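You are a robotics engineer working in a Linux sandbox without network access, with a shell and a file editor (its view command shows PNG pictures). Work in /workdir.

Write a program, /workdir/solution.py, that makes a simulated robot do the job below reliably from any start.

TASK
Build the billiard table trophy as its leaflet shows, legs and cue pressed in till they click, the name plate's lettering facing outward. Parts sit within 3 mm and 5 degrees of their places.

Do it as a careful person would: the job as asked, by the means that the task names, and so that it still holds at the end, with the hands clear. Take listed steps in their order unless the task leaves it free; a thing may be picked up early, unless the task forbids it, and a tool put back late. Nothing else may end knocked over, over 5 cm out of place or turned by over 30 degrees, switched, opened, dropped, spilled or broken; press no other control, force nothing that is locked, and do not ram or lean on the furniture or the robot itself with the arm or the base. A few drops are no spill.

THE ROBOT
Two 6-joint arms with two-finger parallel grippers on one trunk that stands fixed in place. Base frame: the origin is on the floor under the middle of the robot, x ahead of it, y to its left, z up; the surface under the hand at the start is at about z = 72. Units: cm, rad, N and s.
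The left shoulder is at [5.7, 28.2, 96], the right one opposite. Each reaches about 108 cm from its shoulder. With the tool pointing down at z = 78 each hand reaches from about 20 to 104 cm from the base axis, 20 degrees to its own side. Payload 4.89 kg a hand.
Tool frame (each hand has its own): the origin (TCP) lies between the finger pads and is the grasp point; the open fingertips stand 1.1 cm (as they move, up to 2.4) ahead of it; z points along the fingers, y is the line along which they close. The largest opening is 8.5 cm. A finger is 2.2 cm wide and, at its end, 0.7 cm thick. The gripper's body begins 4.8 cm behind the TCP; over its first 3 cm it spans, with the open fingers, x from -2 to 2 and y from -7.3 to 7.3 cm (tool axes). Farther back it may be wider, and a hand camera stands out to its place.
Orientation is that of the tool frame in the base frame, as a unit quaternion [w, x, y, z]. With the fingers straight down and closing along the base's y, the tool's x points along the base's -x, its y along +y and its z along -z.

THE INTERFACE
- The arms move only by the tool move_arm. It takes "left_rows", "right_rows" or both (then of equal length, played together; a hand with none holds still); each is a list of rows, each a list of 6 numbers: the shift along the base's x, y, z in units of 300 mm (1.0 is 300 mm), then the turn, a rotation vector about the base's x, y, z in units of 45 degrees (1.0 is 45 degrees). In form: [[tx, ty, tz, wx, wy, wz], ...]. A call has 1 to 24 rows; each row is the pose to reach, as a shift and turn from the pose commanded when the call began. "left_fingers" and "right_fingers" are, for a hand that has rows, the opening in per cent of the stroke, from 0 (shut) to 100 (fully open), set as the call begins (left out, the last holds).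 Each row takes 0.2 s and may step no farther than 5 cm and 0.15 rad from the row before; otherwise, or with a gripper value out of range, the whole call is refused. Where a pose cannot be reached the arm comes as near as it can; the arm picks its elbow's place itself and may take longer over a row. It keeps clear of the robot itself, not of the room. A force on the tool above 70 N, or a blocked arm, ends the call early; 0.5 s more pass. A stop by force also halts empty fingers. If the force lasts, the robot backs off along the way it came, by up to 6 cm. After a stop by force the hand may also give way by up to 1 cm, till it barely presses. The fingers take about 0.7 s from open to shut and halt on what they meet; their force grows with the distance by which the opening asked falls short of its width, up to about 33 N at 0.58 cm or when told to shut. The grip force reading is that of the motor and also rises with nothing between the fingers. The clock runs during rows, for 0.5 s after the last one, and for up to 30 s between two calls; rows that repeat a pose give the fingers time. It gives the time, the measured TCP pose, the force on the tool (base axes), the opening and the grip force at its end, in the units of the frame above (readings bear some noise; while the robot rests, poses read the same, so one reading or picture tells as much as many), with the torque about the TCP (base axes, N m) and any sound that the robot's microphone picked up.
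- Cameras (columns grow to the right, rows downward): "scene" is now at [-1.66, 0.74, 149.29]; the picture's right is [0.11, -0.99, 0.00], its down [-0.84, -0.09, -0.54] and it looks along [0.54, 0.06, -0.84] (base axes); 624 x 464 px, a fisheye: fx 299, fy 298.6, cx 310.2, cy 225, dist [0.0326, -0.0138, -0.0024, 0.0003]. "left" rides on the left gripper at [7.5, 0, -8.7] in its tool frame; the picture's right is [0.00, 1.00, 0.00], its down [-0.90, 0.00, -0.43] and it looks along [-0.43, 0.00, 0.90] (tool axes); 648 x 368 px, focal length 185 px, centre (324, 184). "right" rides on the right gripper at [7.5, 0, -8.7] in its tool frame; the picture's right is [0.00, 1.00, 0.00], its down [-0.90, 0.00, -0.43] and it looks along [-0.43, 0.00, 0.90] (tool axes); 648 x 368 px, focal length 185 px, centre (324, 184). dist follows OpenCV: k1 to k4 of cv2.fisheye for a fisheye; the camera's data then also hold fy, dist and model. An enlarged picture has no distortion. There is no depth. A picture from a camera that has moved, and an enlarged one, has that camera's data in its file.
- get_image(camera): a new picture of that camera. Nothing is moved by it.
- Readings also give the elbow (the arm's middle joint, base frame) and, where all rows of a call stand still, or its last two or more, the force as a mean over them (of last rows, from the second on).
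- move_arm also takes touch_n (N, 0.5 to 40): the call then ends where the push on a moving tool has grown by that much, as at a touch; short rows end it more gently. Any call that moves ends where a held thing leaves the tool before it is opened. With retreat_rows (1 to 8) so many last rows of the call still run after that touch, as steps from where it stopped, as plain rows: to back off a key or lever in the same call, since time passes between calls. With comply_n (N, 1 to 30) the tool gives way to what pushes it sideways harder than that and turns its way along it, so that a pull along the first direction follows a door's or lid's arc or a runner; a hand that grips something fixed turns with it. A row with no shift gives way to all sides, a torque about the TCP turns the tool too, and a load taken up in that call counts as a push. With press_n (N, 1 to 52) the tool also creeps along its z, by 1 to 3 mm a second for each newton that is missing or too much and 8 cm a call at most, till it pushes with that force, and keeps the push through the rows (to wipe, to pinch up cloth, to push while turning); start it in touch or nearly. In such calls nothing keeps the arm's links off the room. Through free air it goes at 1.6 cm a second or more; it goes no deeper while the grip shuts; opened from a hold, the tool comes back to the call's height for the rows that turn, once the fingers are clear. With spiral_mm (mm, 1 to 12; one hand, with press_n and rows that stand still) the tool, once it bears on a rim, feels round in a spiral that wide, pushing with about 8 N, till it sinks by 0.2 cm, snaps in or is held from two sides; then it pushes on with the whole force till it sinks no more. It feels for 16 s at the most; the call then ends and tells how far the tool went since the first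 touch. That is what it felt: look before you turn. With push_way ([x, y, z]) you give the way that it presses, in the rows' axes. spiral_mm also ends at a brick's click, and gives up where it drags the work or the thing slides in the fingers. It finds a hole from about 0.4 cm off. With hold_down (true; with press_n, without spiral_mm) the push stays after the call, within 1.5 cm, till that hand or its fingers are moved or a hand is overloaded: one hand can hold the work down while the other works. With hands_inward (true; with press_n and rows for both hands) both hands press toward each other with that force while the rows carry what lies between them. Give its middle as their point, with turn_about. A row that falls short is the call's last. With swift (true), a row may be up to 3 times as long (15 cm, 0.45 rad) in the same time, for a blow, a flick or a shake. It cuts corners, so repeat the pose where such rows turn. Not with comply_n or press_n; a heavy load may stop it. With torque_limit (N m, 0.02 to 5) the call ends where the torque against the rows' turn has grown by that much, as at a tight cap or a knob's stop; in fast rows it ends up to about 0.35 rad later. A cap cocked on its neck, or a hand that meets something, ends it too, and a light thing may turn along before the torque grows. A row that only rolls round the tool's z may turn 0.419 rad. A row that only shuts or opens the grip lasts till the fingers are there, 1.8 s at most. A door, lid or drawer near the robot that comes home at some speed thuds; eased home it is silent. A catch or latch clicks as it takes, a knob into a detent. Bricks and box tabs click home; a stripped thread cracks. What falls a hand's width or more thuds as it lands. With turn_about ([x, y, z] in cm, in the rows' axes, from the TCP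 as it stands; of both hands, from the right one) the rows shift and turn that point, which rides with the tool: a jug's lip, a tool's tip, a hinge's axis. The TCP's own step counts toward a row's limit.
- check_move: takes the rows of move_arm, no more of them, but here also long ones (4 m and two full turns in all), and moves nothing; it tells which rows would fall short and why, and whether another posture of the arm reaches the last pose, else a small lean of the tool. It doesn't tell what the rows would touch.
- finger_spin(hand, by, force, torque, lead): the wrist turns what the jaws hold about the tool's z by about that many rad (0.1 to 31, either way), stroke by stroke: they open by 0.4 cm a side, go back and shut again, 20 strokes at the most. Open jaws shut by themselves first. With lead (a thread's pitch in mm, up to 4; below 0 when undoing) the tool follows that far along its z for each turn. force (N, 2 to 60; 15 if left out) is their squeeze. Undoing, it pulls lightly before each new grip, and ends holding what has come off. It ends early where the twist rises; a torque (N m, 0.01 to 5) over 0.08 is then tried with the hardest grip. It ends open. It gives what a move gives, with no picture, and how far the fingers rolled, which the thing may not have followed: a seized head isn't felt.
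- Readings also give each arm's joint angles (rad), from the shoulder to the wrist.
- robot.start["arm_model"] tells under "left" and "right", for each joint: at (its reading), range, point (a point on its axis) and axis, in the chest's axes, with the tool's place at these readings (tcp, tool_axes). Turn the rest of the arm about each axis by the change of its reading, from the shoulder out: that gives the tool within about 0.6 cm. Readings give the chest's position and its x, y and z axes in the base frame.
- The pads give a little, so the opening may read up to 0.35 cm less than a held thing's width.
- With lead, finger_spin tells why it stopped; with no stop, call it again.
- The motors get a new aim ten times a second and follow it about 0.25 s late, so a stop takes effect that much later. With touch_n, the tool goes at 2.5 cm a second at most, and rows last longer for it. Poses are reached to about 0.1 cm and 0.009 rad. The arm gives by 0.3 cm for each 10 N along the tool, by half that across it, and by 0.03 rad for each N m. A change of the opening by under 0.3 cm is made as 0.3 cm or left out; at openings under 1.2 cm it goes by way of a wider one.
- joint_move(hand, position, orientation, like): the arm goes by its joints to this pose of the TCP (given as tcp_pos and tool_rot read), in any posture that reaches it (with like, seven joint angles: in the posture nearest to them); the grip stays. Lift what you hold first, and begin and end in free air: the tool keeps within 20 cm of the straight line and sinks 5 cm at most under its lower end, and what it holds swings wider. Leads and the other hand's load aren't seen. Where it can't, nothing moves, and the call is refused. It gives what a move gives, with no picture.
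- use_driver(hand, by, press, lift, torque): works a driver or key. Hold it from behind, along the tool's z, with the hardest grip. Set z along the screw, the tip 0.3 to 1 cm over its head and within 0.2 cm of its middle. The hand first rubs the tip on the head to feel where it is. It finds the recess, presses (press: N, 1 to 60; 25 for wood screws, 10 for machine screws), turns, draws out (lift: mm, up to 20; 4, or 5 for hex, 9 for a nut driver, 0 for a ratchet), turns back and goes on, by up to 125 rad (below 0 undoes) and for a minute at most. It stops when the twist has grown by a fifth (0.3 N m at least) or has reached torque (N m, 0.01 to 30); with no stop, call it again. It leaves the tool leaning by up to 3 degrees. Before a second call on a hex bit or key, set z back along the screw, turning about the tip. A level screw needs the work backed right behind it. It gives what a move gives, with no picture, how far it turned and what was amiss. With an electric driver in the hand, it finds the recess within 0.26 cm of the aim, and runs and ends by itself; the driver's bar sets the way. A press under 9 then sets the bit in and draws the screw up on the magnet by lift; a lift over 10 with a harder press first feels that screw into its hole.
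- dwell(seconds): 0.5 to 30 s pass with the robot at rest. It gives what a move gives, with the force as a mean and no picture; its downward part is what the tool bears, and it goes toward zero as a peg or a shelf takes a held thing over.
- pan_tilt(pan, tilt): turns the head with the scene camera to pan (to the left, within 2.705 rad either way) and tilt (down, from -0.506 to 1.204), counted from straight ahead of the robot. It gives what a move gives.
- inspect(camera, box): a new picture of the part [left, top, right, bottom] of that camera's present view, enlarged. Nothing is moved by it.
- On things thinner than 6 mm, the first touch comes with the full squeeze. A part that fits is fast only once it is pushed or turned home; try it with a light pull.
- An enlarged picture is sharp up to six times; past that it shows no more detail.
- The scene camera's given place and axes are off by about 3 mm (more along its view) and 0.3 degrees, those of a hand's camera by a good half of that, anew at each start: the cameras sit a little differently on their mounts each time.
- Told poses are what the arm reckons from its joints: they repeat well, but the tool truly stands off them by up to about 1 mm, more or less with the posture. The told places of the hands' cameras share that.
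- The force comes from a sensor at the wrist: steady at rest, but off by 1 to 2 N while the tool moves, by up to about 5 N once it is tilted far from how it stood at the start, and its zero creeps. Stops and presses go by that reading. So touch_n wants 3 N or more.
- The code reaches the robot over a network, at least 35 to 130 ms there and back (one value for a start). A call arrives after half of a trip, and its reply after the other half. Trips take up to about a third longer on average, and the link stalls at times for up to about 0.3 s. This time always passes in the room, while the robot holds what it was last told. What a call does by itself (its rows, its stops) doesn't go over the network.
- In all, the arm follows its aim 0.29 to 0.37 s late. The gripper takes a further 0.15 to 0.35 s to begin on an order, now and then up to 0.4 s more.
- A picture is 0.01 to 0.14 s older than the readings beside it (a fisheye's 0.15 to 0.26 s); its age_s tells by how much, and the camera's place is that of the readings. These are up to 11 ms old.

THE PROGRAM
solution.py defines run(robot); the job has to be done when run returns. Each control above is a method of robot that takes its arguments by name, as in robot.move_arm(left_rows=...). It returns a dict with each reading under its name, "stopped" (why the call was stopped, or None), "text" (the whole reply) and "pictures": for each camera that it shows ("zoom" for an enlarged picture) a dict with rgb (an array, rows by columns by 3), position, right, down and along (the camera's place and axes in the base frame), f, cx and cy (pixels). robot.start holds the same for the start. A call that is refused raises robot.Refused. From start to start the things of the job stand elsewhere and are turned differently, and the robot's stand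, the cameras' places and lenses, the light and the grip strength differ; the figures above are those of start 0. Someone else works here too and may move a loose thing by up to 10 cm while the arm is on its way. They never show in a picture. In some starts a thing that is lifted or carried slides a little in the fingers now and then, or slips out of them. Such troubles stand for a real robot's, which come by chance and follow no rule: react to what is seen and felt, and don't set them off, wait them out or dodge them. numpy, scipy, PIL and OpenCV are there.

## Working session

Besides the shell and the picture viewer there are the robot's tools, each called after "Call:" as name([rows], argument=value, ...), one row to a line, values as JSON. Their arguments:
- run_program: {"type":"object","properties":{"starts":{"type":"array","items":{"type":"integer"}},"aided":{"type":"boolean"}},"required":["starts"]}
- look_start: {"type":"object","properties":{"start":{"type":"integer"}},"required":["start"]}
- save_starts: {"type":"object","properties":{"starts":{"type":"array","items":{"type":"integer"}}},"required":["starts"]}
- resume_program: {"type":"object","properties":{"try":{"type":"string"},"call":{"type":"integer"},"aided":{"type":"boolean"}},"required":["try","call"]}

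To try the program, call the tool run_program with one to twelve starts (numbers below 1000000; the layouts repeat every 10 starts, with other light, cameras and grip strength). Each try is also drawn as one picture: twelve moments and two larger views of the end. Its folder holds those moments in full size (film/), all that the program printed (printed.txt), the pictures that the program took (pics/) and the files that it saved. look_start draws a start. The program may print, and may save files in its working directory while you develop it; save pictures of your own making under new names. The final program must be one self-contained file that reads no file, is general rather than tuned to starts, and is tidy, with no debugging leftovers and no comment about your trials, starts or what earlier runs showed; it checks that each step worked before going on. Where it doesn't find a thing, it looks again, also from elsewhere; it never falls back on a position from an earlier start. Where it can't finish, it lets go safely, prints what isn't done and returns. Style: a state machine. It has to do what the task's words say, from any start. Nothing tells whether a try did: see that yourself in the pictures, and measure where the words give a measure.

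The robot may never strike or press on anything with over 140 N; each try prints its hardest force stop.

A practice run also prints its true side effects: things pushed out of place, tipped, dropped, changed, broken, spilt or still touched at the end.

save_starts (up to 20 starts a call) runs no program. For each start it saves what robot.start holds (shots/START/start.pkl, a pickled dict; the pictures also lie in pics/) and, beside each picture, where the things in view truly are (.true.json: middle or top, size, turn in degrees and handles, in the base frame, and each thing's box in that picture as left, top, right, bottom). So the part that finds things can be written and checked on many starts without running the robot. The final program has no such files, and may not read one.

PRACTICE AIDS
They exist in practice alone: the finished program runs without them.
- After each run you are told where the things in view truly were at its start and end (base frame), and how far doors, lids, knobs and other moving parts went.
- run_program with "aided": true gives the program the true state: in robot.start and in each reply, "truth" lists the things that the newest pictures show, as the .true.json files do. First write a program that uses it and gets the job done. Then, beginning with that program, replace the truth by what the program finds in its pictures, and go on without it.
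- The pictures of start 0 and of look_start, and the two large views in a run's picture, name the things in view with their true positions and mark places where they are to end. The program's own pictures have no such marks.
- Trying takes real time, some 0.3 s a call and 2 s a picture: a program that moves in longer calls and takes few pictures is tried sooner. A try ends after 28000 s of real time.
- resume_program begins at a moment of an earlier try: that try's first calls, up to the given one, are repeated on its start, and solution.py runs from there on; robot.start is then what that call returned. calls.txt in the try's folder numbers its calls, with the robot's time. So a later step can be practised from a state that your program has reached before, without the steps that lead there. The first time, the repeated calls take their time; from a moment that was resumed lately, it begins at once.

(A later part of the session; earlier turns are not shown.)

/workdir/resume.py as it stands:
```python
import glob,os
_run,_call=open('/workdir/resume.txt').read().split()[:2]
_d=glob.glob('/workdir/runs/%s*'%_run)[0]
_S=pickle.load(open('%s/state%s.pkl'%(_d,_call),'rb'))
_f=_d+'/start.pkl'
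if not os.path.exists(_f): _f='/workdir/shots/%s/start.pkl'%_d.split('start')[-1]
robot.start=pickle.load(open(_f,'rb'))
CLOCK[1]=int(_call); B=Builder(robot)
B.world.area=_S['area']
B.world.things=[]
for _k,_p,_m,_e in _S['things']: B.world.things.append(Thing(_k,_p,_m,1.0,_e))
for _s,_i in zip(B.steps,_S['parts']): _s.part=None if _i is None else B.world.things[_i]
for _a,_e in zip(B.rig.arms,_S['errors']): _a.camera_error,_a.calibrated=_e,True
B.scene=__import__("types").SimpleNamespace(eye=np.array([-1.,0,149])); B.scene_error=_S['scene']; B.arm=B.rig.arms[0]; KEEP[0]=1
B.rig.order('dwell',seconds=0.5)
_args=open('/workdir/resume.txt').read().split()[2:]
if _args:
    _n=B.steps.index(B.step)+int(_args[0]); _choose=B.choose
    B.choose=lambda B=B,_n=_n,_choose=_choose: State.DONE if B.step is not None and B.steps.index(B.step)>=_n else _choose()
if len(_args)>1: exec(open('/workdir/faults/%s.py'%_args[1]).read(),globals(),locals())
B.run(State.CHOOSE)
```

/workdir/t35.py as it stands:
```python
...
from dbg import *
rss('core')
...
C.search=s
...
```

```bash
cd /workdir; sed -n 1,370p src/i_build.py
```

```text
# ---------------------------------------------------------------------------- the job

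class State(Enum):
    SURVEY = auto()         # find the things with the head's camera
    CALIBRATE = auto()      # measure how the hands' cameras sit
    CHOOSE = auto()         # plan the next part's grip, or clear the way for it
    SEARCH = auto()         # look for a missing part with a hand's camera
    STUDY = auto()          # look from two sides at a part that may have fallen
    APPROACH = auto()       # measure the part from close by
    NUDGE = auto()          # push a hemmed-in part to where it can be gripped
    GRASP = auto()
    TURN_OVER = auto()      # pass a toppled part to the other hand, a quarter turn further
    CARRY = auto()
    ALIGN = auto()          # measure the held part against the work
    INSERT = auto()
    RELEASE = auto()
    PRESS = auto()
    CHECK = auto()          # measure the part in its place
    SET_ASIDE = auto()      # lay the held part on a spare place
    RECOVER = auto()        # after a slip or a knock
    REVIEW = auto()         # look over the whole trophy
    DONE = auto()


HEAD_AIM = (0.08, 0.82)
SURVEY_TILES = [(90, 60, 470, 440)] + [(u, v, u + 124, v + 124) for v in (240, 128) for u in (126, 354, 240)]
MOST_FAILURES, MOST_STATES = 18, 200        # for one part
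GRIP_STORIES = [
    # how far a held part may have moved along and about the tool's axes, and how much that is favoured
    ([0.05, 0.1, 0.05, 0.015, 0.008, 0.015], 1.15),
    ([0.5, 0.1, 0.5, 0.015, 0.01, 0.015], 1.07),
    ([0.7, 0.1, 0.7, 0.03, 0.15, 0.03], 1.0),
]
TRIES = [(0, 0), (0, 0), (1, 0), (-1, 0), (2, 0), (-2, 0), (0, 1), (0, -1), (3, 0), (-3, 0)]


class Builder:
    """The state machine: each state is a method that does its work and names the next state."""

    def __init__(self, robot):
        self.rig, self.world, self.steps = Rig(robot), World(), leaflet_steps()
        self.scene_error = np.eye(4)
        self.scene = self.arm = self.part = self.pick = self.place = None
        self.spots = []                     # where to look for a missing part
        self.vantages = []                  # from where it has been looked for
        self.aside = False                  # the part is taken only to get it out of the way
        self.tries = 0

    def run(self, state=State.SURVEY):
        while state is not State.DONE and (self.step or self.steps[-1]).states < MOST_STATES:
            (self.step or self.steps[-1]).states += 1
            note('==', state.name, self.step.name if self.step and state is State.CHOOSE else '')  # DBG
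            if state is State.CHOOSE and self.plinth.exact: pickle.dump(dict(area=self.world.area, things=[(t.kind, t.pose, t.merit, t.exact) for t in self.world.things], parts=[self.world.things.index(s.part) if s.part else None for s in self.steps], errors=[a.camera_error for a in self.rig.arms], scene=self.scene_error, bench=self.rig.bench, views=[a.first_view.bench for a in self.rig.arms]), open('state%d.pkl' % CLOCK[1], 'wb'))  # DBG
            try:
                state = getattr(self, state.name.lower())()
            except (Interrupted, self.rig.robot.Refused) as trouble:
                state = self.failed(trouble, State.RECOVER)
        self.finish()

    # ---- what is known

    @property
    def step(self):
        return next((step for step in self.steps if step.part is None), None)

    @property
    def plinth(self):
        return self.world.named('plinth')[0]

    @property
    def work(self):
        return self.world.named('plinth') + [step.part for step in self.steps if step.part]

    @property
    def goal(self):
        return self.plinth.pose @ self.step.seat

    @property
    def fallen(self):
        """The kinds that may have been dropped or knocked over."""
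        return {self.part.kind, (self.step or self.part).kind} if self.part else ()

    def loose(self, *kinds):
        kinds = kinds or {step.kind for step in self.steps}
        return [thing for thing in self.world.named(*kinds) if thing not in self.work]

    def failed(self, why, state):
        """Counts a failure, and names the state that deals with it, or the way out after too many."""
        step = self.step or self.steps[-1]
        print(f'{step.name}: {why}')
        note('!!', why)  # DBG
        step.failures += 1
        if step.failures <= MOST_FAILURES:
            return state
        loaded = self.arm is not None and self.arm.loaded and self.arm.holding
        return State.SET_ASIDE if loaded and step.failures <= MOST_FAILURES + 2 else State.DONE

    def missed(self, thing, why):
        """Strikes out a thing that is not where it should be, and has it searched for round there."""
        self.world.things.remove(thing)
        self.spots = [thing.middle]
        return self.failed(why, State.SEARCH)

    # ---- measuring

    def move_work(self, T):
        if self.place:
            self.place.goal = T @ inv(self.plinth.pose) @ self.place.goal
        self.plinth.pose = T
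        for step in self.steps:
            if step.part:
                step.part.pose = T @ step.seat

    def measure_work(self, views):
        shape = assembly(*[step for step in self.steps if step.part])
        guess = flat(*self.plinth.pose[:2, 3], BENCH_Z, yaw_of(self.plinth.pose))
        for slack in (0.3, 1.5):
            sigma = [slack, slack, 0.08, 0.003, 0.003, slack / 20]
            fit = fit_shape(shape, guess, views, sigma, solids_of(self.world.but(*self.work)))
            note('  work q', fit.quality, 'moved', (inv(self.plinth.pose) @ fit.pose))  # DBG
            if fit.quality > 0.6:
                self.move_work(fit.pose)
                return True
        return False

    def find_work(self):
        """Looks for the work round its place, in case that the plinth has been moved with all that stands on it."""
        shape, blockers = assembly(*[step for step in self.steps if step.part]), solids_of(self.world.but(*self.work))
        spots = bench_grid(self.plinth.pose[:2, 3] + [[-9], [9]], 3.0).reshape(-1, 3)
        fits = [fit_shape(shape, flat(*spot, yaw_of(self.plinth.pose)), [self.scene], [1.5, 1.5, 0.08, 0.003, 0.003, 0.15], blockers)
                for spot in spots]
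        found = max(fits, key=lambda fit: fit.quality)
        note('  plinth', found.pose, found.quality)  # DBG
        if found.quality > 0.55:
            self.move_work(found.pose)
        self.plinth.doubted = False

    def measure_loose(self, thing, views, tilted=True):
        """Measures a thing from close by: as lying where it was found or, if that fits badly, as raised or tilted."""
        others, swing = self.world.but(thing), 1.2 / thing.shape.size
        fits = [judged(thing.kind, thing.pose, views, [slack, slack, 0.06, 0.004, 0.004, slack * swing], others) for slack in (0.15, 0.5)]
        found = max(fits, key=lambda fit: fit.merit)
        if thing.kind in BALLS:
            found.pose = ball_at_rest(found, views[0].eye, self.world.obstacles(thing))
        elif tilted:
            turned = judged(thing.kind, half_turned(found), views, [0.3, 0.3, 0.06, 0.004, 0.004, 0.3 * swing], others)
            note('  turned', turned.merit / max(found.merit, 0.01))  # DBG
            found = turned if turned.merit > 1.2 * found.merit else found
            free = judged(thing.kind, found.pose, views, [0.4, 0.4, 0.35, 0.06, 0.06, 0.5 * swing], others)
            note('  near', thing.kind, found.pose, 'merit', found.merit, 'moved', found.middle - thing.middle, 'free', free.merit, free.middle - found.middle)  # DBG
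            propped = solids_of(others).clearance(Shape.rows(free.points, [0])) < 0.4
            found = free if free.merit > (1.1 if propped else 1.4) * found.merit else found
        if thing.kind in BALLS: note('  near', thing.kind, found.pose, 'merit', found.merit, 'moved', found.middle - thing.middle)  # DBG
        if found.merit > 0.35:
            thing.pose, thing.exact = found.pose, True
        return found.merit > 0.35

    def still_there(self, arm):
        """Whether the part between the open fingers lies as it did when the grip was planned."""
        part = self.part
        view = arm.look(part.points, 1.5)
        found = judged(part.kind, part.pose, [view], [0.2, 0.2, 0.1, 0.02, 0.02, 0.02], self.world.but(part))
        note('  there', found.merit, found.seen, found.middle - part.middle)  # DBG
        return found.seen < 0.25 or (found.merit > 0.3 and np.linalg.norm(found.middle - part.middle) < 0.5)

    def measure_held(self, swung=True):
        """Brings the held part's pose in the hand up to date; gives the view if it showed the part.

        With swung, a part that fits badly is also sought as turned far round between the pads.
        """
        arm, part, others = self.arm, self.part, self.world.but(self.part)
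        part.pose = arm.pose @ self.pick.held
        frame = arm.pose @ pose((0, 0, tip_ahead(arm.width) - 0.6))
        view = arm.look(part.points, 1.5)
        fits = [judged(part.kind, part.pose, [view], sigma, others, frame) for sigma, _ in GRIP_STORIES]
        found = fits[np.argmax([fit.merit * favour for fit, (_, favour) in zip(fits, GRIP_STORIES)])]
        note('  held', fits.index(found), np.array([f.merit for f in fits]), inv(frame) @ found.pose @ inv(part.pose) @ frame)  # DBG
        if found.merit < 0.55 and swung:
            wide = arm.look(part.points, 4.5)
            swings = [0] if part.kind in BALLS else deg(np.arange(-56, 57, 14))
            guesses = [frame @ pose(turn=(0, swing, 0)) @ inv(frame) @ part.pose for swing in swings]
            fits = [judged(part.kind, guess, [wide], [0.8, 0.15, 0.8, 0.07, 0.1, 0.07], others, frame) for guess in guesses]
            best = max(fits, key=lambda fit: fit.merit * (not overlaps(fit, others)) * (1 - 0.2 * gap_between(fit.pose, part.pose)[1]))
            note('  wide', np.array([f.merit for f in fits]), inv(frame) @ best.pose @ inv(part.pose) @ frame)  # DBG
            if best.merit > 1.2 * found.merit and change_between(best.pose, found.pose) > 0.5:
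                view = arm.look(best.points, 1.5)
                found = judged(part.kind, best.pose, [view], [0.3, 0.1, 0.3, 0.03, 0.05, 0.03], others, frame)
                note('  held again', found.merit, inv(frame) @ found.pose @ inv(part.pose) @ frame)  # DBG
        if found.merit < 0.35:
            arm.grip()
            return None
        part.pose, self.pick.held = found.pose, inv(arm.pose) @ found.pose
        return view

    def gauge(self, swung=True):
        """Measures the held part and, from the same place, the work."""
        view = self.measure_held(swung)
        if view is not None:
            wide = self.arm.look(np.vstack([self.part.points, self.plinth.points]), 0.5)
            self.plinth.doubted = not self.measure_work([wide, view])
        return view is not None and not self.plinth.doubted

    # ---- ways through the air

    def travel(self, arm, goal, width=None):
        """Takes the hand to the goal, the other one having made room."""
        if not arm.other.loaded and gap_between(arm.other.pose, arm.other.parked)[0] > 2:
            self.follow(arm.other, arm.other.parked)
        self.follow(arm, goal, width)

    def follow(self, arm, goal, width=None):
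        points = carry(self.pick.held, self.part.shape.points[::3]) if arm.loaded else np.zeros((0, 3))
        widths = [arm.width] if width is None else frange(arm.width, width, 3.0)
        hand = [hand_points(opening) for opening in set(np.round(widths, 1))]
        load = np.vstack(hand + [np.column_stack([points, 0.12 * np.linalg.norm(points, axis=1)])])
        obstacles = self.world.obstacles(self.part if arm.loaded else None) + arm.other.bulk
        corners, lack = route(arm, arm.pose, goal, load, obstacles)
        if lack > 0.5: note('  route', len(corners), 'top', max(c[2, 3] for c in corners), 'lack', lack, goal)  # DBG
        poses = arm.through(corners, 3.5 if not arm.loaded else 1.5 if self.part.kind in BALLS else 2.5)
        for tight, rows in groupby(poses, lambda T: room_for(arm, T, load, obstacles)[0] < 0.6):
            arm.go(list(rows), width, **({'touch_n': 8.0} if tight else {}))

    def lookout(self, arm, tool, width):
        """The tool's pose, raised till the hand is well clear."""
        obstacles = self.world.obstacles()
        for height in range(25):
            T = within_reach(arm, raised(tool, height))
            if obstacles.clearance(hand_balls(arm, T, width)) > 1.2:
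                break
        return T

    def overlook(self, arm, spot, height, spin=0, tilt=0):
        """A pose of the open hand in which its camera looks down on the spot."""
        yaw = deg(spin) - arm.posture(oriented(spot, 0)).spin
        return self.lookout(arm, oriented(spot, yaw) @ pose(turn=(0, deg(tilt), 0)) @ pose((-2, 0, -height)), STROKE)

    def view_from_above(self, arm, *where):
        self.travel(arm, self.overlook(arm, *where), STROKE)

    def outlooks(self, spot):
        """The arms and poses for a look at the spot, each with a small cost."""
        for arm, spin, tilt in product(self.rig.arms, (0, -70, 70, -140, 140), (0, 25)):
            tool = self.overlook(arm, spot, 14, spin, tilt)
            far = 0.01 * np.linalg.norm(carry(tool, CAMERA) - spot) + 0.003 * abs(spot[1] - arm.shoulder[1])
            yield arm, tool, far + 0.0004 * abs(spin) + 0.002 * tilt + (not arm.posture(tool).reached)

    def vantage(self, spot, area):
        """The arm and pose that show the most of the area, above all of what no camera has had in sight."""
        points, obstacles = bench_grid(area, 2.0).reshape(-1, 3) + Z, self.world.obstacles().near(spot, 40)
        weight = (obstacles.distances(points).min(0) > 0.5) * (1 + 4.0 * obstacles.hide(points, self.scene.eye))
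        weight *= np.exp(-np.linalg.norm(points - spot, axis=1) / 10)
        for arm, tool in self.vantages:
            weight[arm.in_sight(tool, points, obstacles)] *= 0.3
        weight /= weight.sum() + 1e-9
        options = [(weight @ arm.in_sight(tool, points, obstacles) - cost, arm, tool) for arm, tool, cost in self.outlooks(spot)]
        return max(options, key=lambda option: option[0])[1:]

    def two_sides(self, thing):
        """An arm, and two of its poses that show the thing well from different sides."""
        points, obstacles = thing.points[::4], self.world.obstacles(thing).near(thing.middle, 40)
        looks = [(arm, tool, arm.in_sight(tool, points, obstacles).mean() - cost, unit(carry(tool, CAMERA) - thing.middle))
                 for arm, tool, cost in self.outlooks(thing.middle)]
        options = [(worth + more + min(np.linalg.norm(sight - second_sight), 0.6), arm, (tool, second))
                   for (arm, tool, worth, sight), (other, second, more, second_sight) in combinations(looks, 2) if other is arm]
        return max(options, key=lambda option: option[0])[1:]

    def take(self, pick):
        """Goes in to the part and closes the fingers on it; where that fails, backs off again and tells why."""
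        arm = pick.arm
        self.travel(arm, pick.backed(4.5), pick.opening)
        if not arm.feel(pick.backed(1.5), step=0.4):
            arm.settle(pick.backed(1.5))
            arm.feel(pick.tool)
        there = gap_between(arm.pose, pick.tool)[0] < 0.3
        moved = there and not self.still_there(arm)
        if there and not moved:
            arm.grip(0)
            note('  down', inv(pick.tool) @ arm.pose, 'width', arm.width, pick.width, arm.reading('grasp_force'), arm.reading('ft_force'))  # DBG
            if arm.holding and abs(arm.width - pick.width) < 0.3:
                pick.held = shifted(pick.held, -(inv(pick.tool) @ arm.pose)[:3, 3] * [1, 0, 1])
                self.arm, self.pick, arm.loaded, arm.misses = arm, pick, True, []
                return None
            arm.grip(pick.opening)
        note('  short', inv(pick.tool) @ arm.pose)  # DBG
        arm.move(pick.backed(2), pick.backed(4.5), step=1.0)
        arm.misses.append(pick.tool)
        return 'it has been moved' if moved else 'no grip'

    def let_go(self):
        """Opens the fingers just enough, and draws them up clear of the part."""
        arm, part = self.arm, self.part
        arm.loaded = part.exact = False
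        arm.grip(released(arm.width))
        arm.move(raised(arm.pose, max(4.5, part.points[:, 2].max() - arm.pose[2, 3] + 3.5)), step=0.6)

    # ---- planning

    def cheapest(self, parts, goals, arms=None, *left_out):
        """The best pick of any of the parts, for the goals or, with none given, for a spare place."""
        best = None
        for part in parts:
            if not covered(part, self.world.but(part, *self.work, *left_out)):
                best = best_pick(arms or self.rig.arms, part, goals or self.spare_places(part),
                                 self.world.obstacles(part, *left_out), best.cost if best else np.inf) or best
        return best

    def clearing(self, parts):
        """A pick that frees one of the parts or its place: of a loose thing in the way, or of the part itself."""
        for count, part in product((1, 2, 4), parts):
            points = np.vstack([part.points, Thing(part.kind, self.goal).points])
            others = [other for other in self.loose() if other is not part and other.kind not in ('cue', 'plate')]
            others = sorted(others, key=lambda other: other.solids.distances(points).min())[:4]
            for group in [[other] for other in others] if count == 1 else [others[:count]]:
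                pick = self.cheapest([part], None if part.toppled else [self.goal], None, *group) and self.cheapest(group, None)
                if pick:
                    return pick
        return self.cheapest(parts, None) or next(filter(None, map(self.nudging, parts)), None)

    def nudging(self, part, arms=None):
        return None if part.kind in BALLS else best_nudge(arms or self.rig.arms, part, self.world.obstacles(part), self.world.area)

    def spare_places(self, thing):
        """Poses in which the thing can wait: a ball in a hole of the holder, all else on a free part of the bench."""
        others = solids_of(self.world.but(thing, *self.world.named('holder')))
        seats = [holder.pose @ seat for holder in self.world.named('holder') for seat in IN_HOLDER[BALLS[0]]]
        seats = [seat for seat in seats if thing.kind in BALLS and others.distances(seat[None, :3, 3]).min() > 2.5]
        places = bench_grid([self.world.area[0] + 12, (80, 45)], 4.0).reshape(-1, 3)
        room = solids_of(self.world.but(thing)).distances(places + Z).min(0)
        fitness = np.minimum(room, thing.shape.size + 7) - 0.04 * np.linalg.norm(places - thing.middle, axis=1)
        turns = ROLLS if thing.kind in ONE_WAY_UP else LIES.get(thing.kind, [UPRIGHT])
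        rests = [resting(thing.kind, turn) for turn in turns]
        return seats or [flat(*places[fitness.argmax()], yaw) @ rest for rest in rests for yaw in np.arange(8) * deg(45)]

    def aim(self, height):
        """The tool's pose that has the part so far above its place, or beside it after a failed try."""
        tool = self.place.tool(self.pick.held, height)
        across = unit(tool[:3, 1] * [1, 1, 0])
        return shifted(tool, self.step.play * np.dot(TRIES[self.tries], [np.cross(Z, across), across]))

    def height_left(self):
        """How far the held part is above where it is let go."""
        return self.step.misfit(self.arm.pose @ self.pick.held, self.place.goal)[:, 2].max() - self.place.drop

    # ---- the states

    def survey(self):
        for arm in self.rig.arms:
            if self.world.things:
                self.follow(arm, arm.parked)
            else:
                arm.move(raised(arm.pose, arm.parked[2, 3] - arm.pose[2, 3]), arm.parked)
        self.rig.order('pan_tilt', pan=HEAD_AIM[0], tilt=HEAD_AIM[1])
        self.rig.order('dwell', seconds=0.5)
        tiles = [self.rig.enlarged('scene', box) for box in SURVEY_TILES]
        self.scene = View(merged(tiles, 1400), self.rig.bench, self.scene_error)
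        if not self.world.things:
            self.world.area = bench_area(self.scene)
        if any(thing.doubted for thing in self.world.named('plinth')):
            self.find_work()
        self.world.forget_moved(self.scene, self.world.but(*self.work))
        known = list(self.world.things)  # DBG
        doubtful = self.world.discover(self.scene, self.world.area, fallen=self.fallen)
        note('  ', ' '.join('%s(%.0f %.0f %.0f)%.0f' % (t.kind[:2] + t.kind[-1], *t.middle, 100 * t.merit) for t in self.world.but(*known)))  # DBG
        KEEP[0] = 1  # DBG
        self.spots = [thing.middle for thing in doubtful if self.step and thing.kind == self.step.kind][:4]
        self.spots += self.world.sweep(self.scene.eye)
        if not self.world.named('plinth'):
            return self.failed('the plinth is not to be seen', State.SURVEY)
        return State.CHOOSE if all(arm.calibrated for arm in self.rig.arms) else State.CALIBRATE
```

```bash
cd /workdir; sed -n 371,710p src/i_build.py
```

```text
    def calibrate(self):
        before = self.plinth.middle
        for arm in self.rig.arms:
            views, fits = [], []
            for height, spin, tilt in ((13, -110, 0), (11, 0, 0), (9, 0, -25), (13, 110, 0)):
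                self.view_from_above(arm, self.plinth.middle, height, spin, tilt)
                view = arm.look(self.plinth.points)
                fit = fit_shape(SHAPES['plinth'], self.plinth.pose, [view], [0.6, 0.6, 0.3, 0.006, 0.006, 0.02],
                                solids_of(self.world.but(self.plinth)))
                if fit.quality > 0.4:
                    views.append(view)
                    fits.append(fit)
            if len(fits) < 3 or max(gap_between(fit.pose, fits[-1].pose)[0] for fit in fits) > 1.2:
                self.world.things.remove(self.plinth)
                return self.failed('the plinth has moved', State.SURVEY)
            arm.camera_error, self.plinth.pose = camera_error(views, fits)
            arm.calibrated = self.plinth.exact = True
            note('  camera', arm.name, arm.camera_error, self.plinth.pose, np.array([f.quality for f in fits]))  # DBG
        shift = pose((self.plinth.middle - before) * [1, 1, 0])
        self.scene_error = inv(self.scene.told) @ shift @ self.scene.camera
        for thing in self.world.but(self.plinth):
            thing.pose = shift @ thing.pose
        return State.CHOOSE

    def choose(self):
        if self.step is None:
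            return State.REVIEW
        if self.step.failures > MOST_FAILURES:
            return State.DONE
        if self.plinth.doubted:
            return State.SURVEY
        for thing in self.loose():
            if thing.doubted:
                self.part = thing
                return State.STUDY
        parts = self.loose(self.step.kind)
        parts = [part for part in parts if support_level(part, [self.plinth]) > BENCH_Z] or parts
        if not parts:
            return State.SEARCH if self.spots else self.failed('not found', State.SURVEY)
        toppled = [part for part in parts if part.toppled]
        pick = self.cheapest([part for part in parts if part not in toppled], [self.goal])
        self.pick, self.aside = pick or self.cheapest(toppled, None) or self.clearing(parts), pick is None
        if self.pick is None and not all(part.hemmed for part in parts):
            for part in parts:
                part.hemmed = True
            return State.CHOOSE
        if self.pick is None:
            self.spots, self.world.things = [part.middle for part in parts], self.world.but(*parts)
            return self.failed('no free grip', State.SEARCH)
        self.arm, self.part, self.place = self.pick.arm, self.pick.thing, None
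        note('  pick', self.arm.name, self.part.kind, self.pick.tool, 'cost', self.pick.cost)  # DBG
        return self.failed(f'the {self.part.kind} has to be moved first', State.APPROACH) if self.aside else State.APPROACH

    def search(self):
        step, spot = self.step, self.spots.pop(0) * [1, 1, 0] + BENCH_Z * Z
        area = spot[:2] + [[-13], [13]]
        self.arm, tool = self.vantage(spot, area)
        self.vantages.append((self.arm, tool))
        note('  vantage', spot, self.arm.name, tool)  # DBG
        self.travel(self.arm, tool, STROKE)
        view = self.arm.look(bench_grid(area, 13).reshape(-1, 3), tiles=3)
        KEEP[0] = 0  # DBG
        seated = judged(step.kind, self.goal, [view], [0.3, 0.3, 0.5, 0.05, 0.05, 0.03], self.world.things)
        if seated.merit > 0.45 and not overlaps(seated, self.world.but(*self.work)):
            KEEP[0] = 1  # DBG
            self.world.things.append(seated)
            self.part, self.tries = seated, 0
            return State.CHECK
        wanted = {step.kind for step in self.steps if step.part is None}
        alike = next(group for group in STOCK if step.kind in group)
        self.world.forget_moved(view, self.loose(*wanted, *alike))
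        self.world.discover(view, area, wanted, self.fallen)
        KEEP[0] = 1  # DBG
        return State.CHOOSE

    def study(self):
        part, views = self.part, []
        self.arm, tools = self.two_sides(part)
        for tool in tools:
            self.travel(self.arm, tool, STROKE)
            views.append(self.arm.look(part.points, 4))
        found = studied(part, views, self.world.but(part))
        note('  study', part.kind, found.pose, found.merit, 'moved', found.middle - part.middle, gap_between(found.pose, part.pose)[1])  # DBG
        if found.merit < LEAST_MERIT[part.kind] - 0.05 or overlaps(found, self.world.but(part, *self.world.named('holder'))):
            self.world.things.remove(part)
            self.world.refuted.append(part)
            self.spots.insert(0, part.middle)
            return State.SEARCH
        part.pose, part.exact, part.doubted = found.pose, True, False
        return State.CHOOSE

    def approach(self):
        pick, arm, part = self.pick, self.arm, self.part
        if pick.stroke is None:
            self.travel(arm, self.lookout(arm, pick.backed(6), pick.opening), pick.opening)
        if pick.stroke is not None or arm.in_sight(arm.pose, part.points[::8], self.world.obstacles(part)).mean() < 0.4:
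            self.view_from_above(arm, part.middle, 10)
        views = [arm.look(part.points, 1.5), arm.look(part.points, 8)]
        if not self.measure_loose(part, views[:1]):
            self.world.refuted.append(part)
            return self.missed(part, 'not where it was')
        if part.kind == 'plate':
            part.pose = read_plate(views[0], part.pose)
        for other in self.world.but(part, *self.work):
            if other.solids.distances(part.points).min() < (3 if other.exact else 6) and other.shape.size < 16:
                self.measure_loose(other, views, tilted=False)
        self.aside = self.aside or part.toppled
        self.pick = self.cheapest([part], None if self.aside else [self.goal], [arm])
        if self.pick is None and pick.stroke is not None:
            self.pick = self.nudging(part, [arm])
        if self.pick is None:
            return self.failed('no free grip from here', State.CHOOSE)
        note('  pick', self.pick.tool, 'cost', self.pick.cost, 'open', self.pick.opening, self.pick.stroke)  # DBG
        return State.GRASP if self.pick.stroke is None else State.NUDGE

    def nudge(self):
        pick, arm, part = self.pick, self.arm, self.part
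        self.travel(arm, pick.backed(5), 0)
        arm.settle(pick.backed(5))
        if not arm.feel(pick.tool):
            arm.feel(shifted(pick.tool, pick.stroke), 10, 0.3)
            note('  nudge force', arm.reading('ft_force'))  # DBG
        gone = (arm.pose[:3, 3] - pick.tool[:3, 3]) * [1, 1, 0]
        note('  nudged', gone, arm.pose[2, 3] - pick.tool[2, 3], arm.reading('ft_force'))  # DBG
        clear = shifted(arm.pose, -0.4 * gone / max(np.linalg.norm(gone), 0.4))
        arm.move(clear, raised(clear, 5), step=0.6)
        self.world.things.remove(part)
        self.spots = [part.middle + gone]
        return State.SEARCH

    def grasp(self):
        trouble = self.take(self.pick)
        if trouble:
            return self.failed(trouble, State.STUDY)
        self.spots, self.vantages, self.tries, self.step.home = [], [], 0, False
        self.arm.move(raised(self.arm.pose, 2.7), step=0.5)
        return State.TURN_OVER if self.part.toppled else State.SET_ASIDE if self.aside else State.CARRY

    def turn_over(self):
        giver, part, given = self.arm, self.part, self.pick
        self.measure_held()
        wanted = part.kind == self.step.kind
        goals = [self.goal] * wanted + self.spare_places(part) * (part.kind != 'plate' or not wanted)
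        plan = best_handover(giver, part, given.held, goals, self.world.obstacles(part))
        if plan is None:
            return self.failed('cannot be passed on as it is held', State.SET_ASIDE)
        held_out, pick = plan
        note('  handover', held_out, pick.tool, pick.cost)  # DBG
        self.travel(giver, held_out)
        self.measure_held()
        pick.tool, given.tool = part.pose @ inv(pick.held), giver.pose
        if part.kind == 'plate':
            self.travel(pick.arm, pick.backed(4.5), pick.opening)
            read = read_plate(pick.arm.look(part.points, 1.5), part.pose)
            if read[:3, 2] @ part.pose[:3, 2] < 0:
                given.held = inv(giver.pose) @ read
                return self.failed('its lettering is the other way up', State.TURN_OVER)
        trouble = self.take(pick)
        if trouble:
            return self.failed(trouble, State.SET_ASIDE)
        giver.loaded = False
        giver.grip(released(giver.width))
        giver.move(given.backed(5), step=0.6)
        self.follow(giver, giver.parked)
        self.aside = not wanted or abs(pick.held[1, 2]) > 0.7
        return State.SET_ASIDE if self.aside else State.CARRY

    def carry(self):
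        pick, arm, part = self.pick, self.arm, self.part
        for _ in range(4):
            part.pose = arm.pose @ pick.held
            if hidden_share(part.points[::8], carry(arm.pose, CAMERA), self.world.obstacles(part)) > 0.4:
                arm.move(within_reach(arm, raised(arm.pose, 2)), step=0.7)
        if self.measure_held() is None:
            return self.failed('not to be made out in the hand', State.SET_ASIDE)
        self.place = best_place(arm, part.kind, pick.held, arm.width, [self.goal], self.world.obstacles(part))
        if self.place is None:
            return self.failed('cannot be put in as it is held', State.SET_ASIDE)
        note('  place', self.place.tool(pick.held), 'drop', self.place.drop, 'cost', self.place.cost)  # DBG
        self.travel(arm, self.place.tool(pick.held, self.step.entry + 2.5))
        return State.ALIGN

    def align(self):
        arm, height = self.arm, self.step.entry + 0.5
        for _ in range(3):
            before = self.aim(height)
            if not self.gauge():
                return self.failed('not to be made out over the work', State.SET_ASIDE)
            if change_between(self.place.held, self.pick.held) > 1.2:
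                return self.failed('it has slid in the fingers', State.CARRY)
            target = self.aim(height)
            arm.move(raised(target, max(0, arm.pose[2, 3] - target[2, 3])), step=0.5)
            if not arm.feel(target, step=0.4):
                arm.settle(target)
            note('  aligned', self.step.misfit(arm.pose @ self.pick.held, self.place.goal).ravel())  # DBG
            if change_between(before, target) < 0.4:
                break
        return State.INSERT

    def insert(self):
        arm, step = self.arm, self.step
        wanted = 0.45 if step.kind in TURNED else 0.15
        for force in (4.0, 9.0):
            arm.feel(self.aim(self.place.drop or -0.25), force)
            note('  insert', force, 'left', self.height_left(), step.misfit(arm.pose @ self.pick.held, self.place.goal).ravel(), arm.reading('ft_force'))  # DBG
            if self.height_left() < wanted:
                break
        self.gauge(swung=False)
        note('  gauged', step.misfit(arm.pose @ self.pick.held, self.place.goal).ravel())  # DBG
        if self.height_left() < wanted + 0.1:
            if step.kind == 'cue':
                step.home = arm.push(52)
            return State.RELEASE
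        arm.move(raised(arm.pose, max(0.8, step.entry + 0.8 - self.height_left())), step=0.3)
        self.tries += 1
        return State.ALIGN if self.tries < len(TRIES) else self.failed('does not go in', State.SET_ASIDE)

    def release(self):
        self.part.pose, self.tries = self.place.goal, 0
        self.let_go()
        return State.CHECK

    def press(self):
        arm, step, part = self.arm, self.step, self.part
        if part.kind == 'leg':
            width, point = 1.2, LEG_SHOULDER * Z
        elif part.kind == 'cue':
            width, point = 2.0, (part.shape.high[2] - 4.8 - tip_ahead(2.0)) * Z
        else:
            mark = step.marks[step.misfit(part.pose, self.goal)[:, 2].argmax()]
            width, point = 0.0, (0.7 * mark[0], 0.7 * mark[1], BEAM_TOP if part.kind == 'beam' else part.shape.high[2])
        spot, obstacles = carry(part.pose, point) + tip_ahead(width) * Z, self.world.obstacles(part)
        tools = [oriented(spot, yaw) for yaw in np.arange(12) * deg(30)]
        tool = max(tools, key=lambda T: obstacles.clearance(hand_balls(arm, T, width)) - 0.2 * abs(arm.posture(T).spin))
        above = raised(tool, part.points[:, 2].max() + tip_ahead(width) + 1.5 - tool[2, 3])
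        self.travel(arm, above, width)
        arm.settle(above)
        arm.feel(raised(tool, -0.5))
        if abs(arm.pose[2, 3] - tool[2, 3]) < 0.6:
            snapped = arm.push(52 if part.kind in TURNED else 14)
            felt = arm.pose[2, 3] - tip_ahead(width) - carry(self.goal, point)[2]
            step.home = snapped if part.kind in TURNED else felt < 0.2
            note('  pressed', snapped, 'felt', felt)  # DBG
        arm.move(above, step=1.0)
        self.tries += 1
        return State.CHECK

    def check(self):
        step, part, arm = self.step, self.part, self.arm
        arm.move(self.lookout(arm, raised(arm.pose, 1.5), STROKE), width=STROKE)
        for slack in (1, 2.5):
            views = [arm.look(part.points, 1.5), arm.look(np.vstack([part.points, self.plinth.points]), 0.5)]
            self.plinth.doubted = not self.measure_work(views) and self.plinth.doubted
            sigma = slack * np.array([0.2, 0.2, 0.04 if part.kind in BALLS else 0.25, 0.03, 0.03, 0.02])
            found = judged(part.kind, self.goal, views[:1], sigma, self.world.but(part))
            note('  placed', inv(self.goal) @ found.pose, 'merit', found.merit, step.misfit(found.pose, self.goal).ravel())  # DBG
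            if found.merit > 0.35 or slack > 1:
                break
            self.view_from_above(arm, found.middle, 7, 0, -20)
        if found.merit < 0.3:
            return self.missed(part, 'not in its place')
        part.pose, part.exact = read_plate(views[0], found.pose) if part.kind == 'plate' else found.pose, True
        misfit = step.misfit(part.pose, self.goal)
        beside, high = np.linalg.norm(misfit[:, :2], axis=1).max(), misfit[:, 2].max()
        if step.home if part.kind in TURNED else beside < 0.3 and high < (0.35 if step.home else 0.2):
            part.pose, step.part = self.goal, part
            return State.CHOOSE
        if beside < 0.4 and high < step.entry and self.tries < 3 and part.kind not in BALLS:
            return State.PRESS
        return self.failed('sits badly', State.CHOOSE)

    def set_aside(self):
        arm, part, held = self.arm, self.part, self.pick.held
        goals = self.spare_places(part)
        place = best_place(arm, part.kind, held, arm.width, goals, self.world.obstacles(part))
        if place:
            tool = place.tool(held)
        else:
            tool = oriented(goals[0][:3, 3], yaw_and_tilt(arm.pose)[0])
            tool = raised(tool, BENCH_Z - Thing(part.kind, tool @ held).points[:, 2].min())
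        self.travel(arm, raised(tool, 3))
        arm.feel(raised(tool, -1.0), step=0.3)
        part.pose = arm.pose @ held
        self.let_go()
        self.world.things.remove(part)
        self.spots = [part.middle]
        return State.SEARCH

    def recover(self):
        arm = self.rig.mover
        self.rig.order('dwell', seconds=1.0)
        dropped, arm.loaded = arm.loaded and not arm.holding, arm.loaded and arm.holding
        arm.feel(within_reach(arm, raised(arm.pose, 2.5)), 15, 0.5)
        if dropped:
            self.part.pose = arm.pose @ self.pick.held
            state = self.missed(self.part, 'slipped out of the fingers')
            self.spots += [arm.last_hold[:3, 3]] * int(gap_between(arm.last_hold, arm.pose)[0] > 12)
            return state
        if self.arm is not None and self.arm.loaded:
            return State.SET_ASIDE if self.aside else State.CARRY
        return State.SURVEY

    def review(self):
        self.view_from_above(self.arm, self.plinth.middle + 8 * Z, 10, 0, -15)
        view = self.arm.look(np.vstack([thing.points for thing in self.work]), tiles=2)
        self.measure_work([view])
        for step in self.steps:
            part = step.part
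            found = judged(part.kind, part.pose, [view], [0.1, 0.1, 0.1, 0.01, 0.01, 0.01], self.world.but(part))
            note('  review', step.name, found.merit, found.seen, step.misfit(found.pose, part.pose).ravel())  # DBG
            if found.seen > 0.5 and found.merit < 0.15:
                step.part = None
                return self.missed(part, 'no longer in its place')
        return State.DONE

    def finish(self):
        """Sets down what is still held, takes the hands clear and tells what is left undone."""
        for arm in self.rig.arms:
            try:
                if arm.loaded:
                    arm.loaded = False
                    arm.feel(raised(arm.pose, BENCH_Z - arm.pose[2, 3]), step=0.4)
                    self.let_go()
                self.follow(arm, arm.parked)
            except (Interrupted, self.rig.robot.Refused) as trouble:
                print(f'The {arm.name} hand is not parked: {trouble}')
        missing = [step.name for step in self.steps if step.part is None]
        print('Not done: ' + ', '.join(missing) if missing else 'The trophy is built.')


def run(robot):
    if 'arm_model' not in robot.start or robot.start['time_s'] > 1: return exec(open('/workdir/resume.py').read(), globals(), locals())  # DBG
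    pickle.dump(dict(robot.start), open('start.pkl', 'wb'))  # DBG
    Builder(robot).run()
```

```bash
cd /workdir; cat t36.py; cat resume.py; cat faults/drop.py; cat st.py; cat t35.py; ls runs | tail -30; du -sh runs; df -h . | tail -1
```

```text
"""lettering on all recorded plate fits"""
from dbg import *
import glob
C.note=lambda *a:None
for d in sorted(glob.glob('runs/02[0179]*')+glob.glob('runs/02[45]*')):
    try: R=[x for x in records(d) if x['kind']=='plate']
    except Exception as e: continue
    last={}
    for x in R:
        if len(x['views'])==1: last[x['call']]=x
    out=[]
    for call,x in list(last.items())[:14]:
        try: v=views(d,x)[0]
        except Exception as e: continue
        T=x['pose']; ob=solids(x['blockers']); e=C.unit(C.carry(C.inv(T),v.eye)-[0,0,2])
        held=abs(x['sigma'][4]-0.15)<1e-3
        out.append('%d%s %.0f: %.0f/%.0f'%(call,'H'*held,100*e[1],*[100*C.lettering(v,T,h,ob) for h in ((2.5,3.5),(0.3,1.3))]))
    print(d[5:],' | '.join(out),flush=True)
import glob,os
_run,_call=open('/workdir/resume.txt').read().split()[:2]
_d=glob.glob('/workdir/runs/%s*'%_run)[0]
_S=pickle.load(open('%s/state%s.pkl'%(_d,_call),'rb'))
_f=_d+'/start.pkl'
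if not os.path.exists(_f): _f='/workdir/shots/%s/start.pkl'%_d.split('start')[-1]
robot.start=pickle.load(open(_f,'rb'))
CLOCK[1]=int(_call); B=Builder(robot)
B.world.area=_S['area']
B.world.things=[]
for _k,_p,_m,_e in _S['things']: B.world.things.append(Thing(_k,_p,_m,1.0,_e))
for _s,_i in zip(B.steps,_S['parts']): _s.part=None if _i is None else B.world.things[_i]
for _a,_e in zip(B.rig.arms,_S['errors']): _a.camera_error,_a.calibrated=_e,True
B.scene=__import__("types").SimpleNamespace(eye=np.array([-1.,0,149])); B.scene_error=_S['scene']; B.arm=B.rig.arms[0]; KEEP[0]=1
B.rig.order('dwell',seconds=0.5)
_args=open('/workdir/resume.txt').read().split()[2:]
if _args:
    _n=B.steps.index(B.step)+int(_args[0]); _choose=B.choose
    B.choose=lambda B=B,_n=_n,_choose=_choose: State.DONE if B.step is not None and B.steps.index(B.step)>=_n else _choose()
if len(_args)>1: exec(open('/workdir/faults/%s.py'%_args[1]).read(),globals(),locals())
B.run(State.CHOOSE)
# practice only: lets go of parts in awkward poses.  _args[2:] = stepname,x,y,z,yaw,roll,pitch ...  (x,y in the plinth's frame if P is put before x)
def _install(B,specs):
    queue=[s.split(',') for s in specs]
    def wrap(name):
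        real=getattr(B,name)
        def state():
            q=next((q for q in queue if q[0]==B.step.name.replace(' ','_')),None)
            if q is None: return real()
            queue.remove(q); arm,part=B.arm,B.part
            rel=q[1].startswith('P'); x,y,z,yaw,roll,pitch=[float(v.lstrip('P')) for v in q[1:]]
            now=arm.pose@B.pick.held
            ways=[]
            for flip in (0,np.pi):
                R=flat(0,0,0,deg(yaw)+flip-yaw_of(now))@pose(turn=turn_of(now))
                T=pose(turn=deg(pitch)*R[:3,:3]@Y*(abs(R[2,1])<.7)+deg(pitch)*R[:3,:3]@Z*(abs(R[2,1])>=.7))@R@pose(turn=(deg(roll),0,0))@pose(-part.shape.middle)
                P=carry(B.plinth.pose,(x,y,0)) if rel else np.array([x,y,0])
                T=pose((P[0],P[1],BENCH_Z+z))@T
                ways.append(T@inv(B.pick.held))
            tool=min(ways,key=lambda T:abs(arm.posture(T).spin)+max(0,arm.posture(T).stretch-78))
            B.travel(arm,tool); note('  FAULT',q,arm.pose@B.pick.held)
            arm.grip(min(arm.width+2.5,STROKE))
        setattr(B,name,state)
    wrap('carry'); wrap('turn_over')
_install(B,_args[2:])
"""offline Builder from a dumped state"""
import pickle,glob,types
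from devlib import *
C=core()
def builder(run,call):
    d=glob.glob(f'/workdir/runs/{run}*')[0]
    S=pickle.load(open(f'{d}/state{call}.pkl','rb'))
    robot=types.SimpleNamespace(start=pickle.load(open(sorted(glob.glob('/workdir/shots/*/start.pkl'))[0],'rb')))
    B=C.Builder(robot)
    B.world.area=S['area']; B.world.things=[C.Thing(k,p,m,1.0,e) for k,p,m,e in S['things']]
    for s,i in zip(B.steps,S['parts']): s.part=None if i is None else B.world.things[i]
    B.scene=types.SimpleNamespace(eye=np.array([-1.,0,149])); return B
import resource,time,sys,tracemalloc
t0=time.time(); rss('bare')
import numpy, cv2, scipy.optimize, scipy.ndimage, scipy.spatial.transform; rss('libs')
from dbg import *
rss('core')
C.note=lambda *a: None
v=survey(sys.argv[1]); rss('view'); print(v.size)
W=C.World(); W.area=C.bench_area(v); rss('area')
real=C.search
def s(kind,*a):
    r=real(kind,*a); rss(kind); return r
C.search=s
W.discover(v,W.area); rss('discover')
print(' '.join('%s(%.0f %.0f %.0f)%.0f' % (t.kind[:2] + t.kind[-1], *t.middle, 100 * t.merit) for t in W.things))
021_start24
021_start30
022_start21
023_start30
024_start30
025_start30
026_start30
027_start25
027_start26
027_start27
027_start28
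027_start29
027_start31
027_start32
027_start33
027_start34
027_start40
028_start40
029_start35
029_start36
029_start37
029_start38
029_start39
029_start41
029_start42
029_start43
029_start44
029_start45
029_start46
029_start47
5.4G	runs
/dev/vda        252G  6.9G   75G   9% /
```

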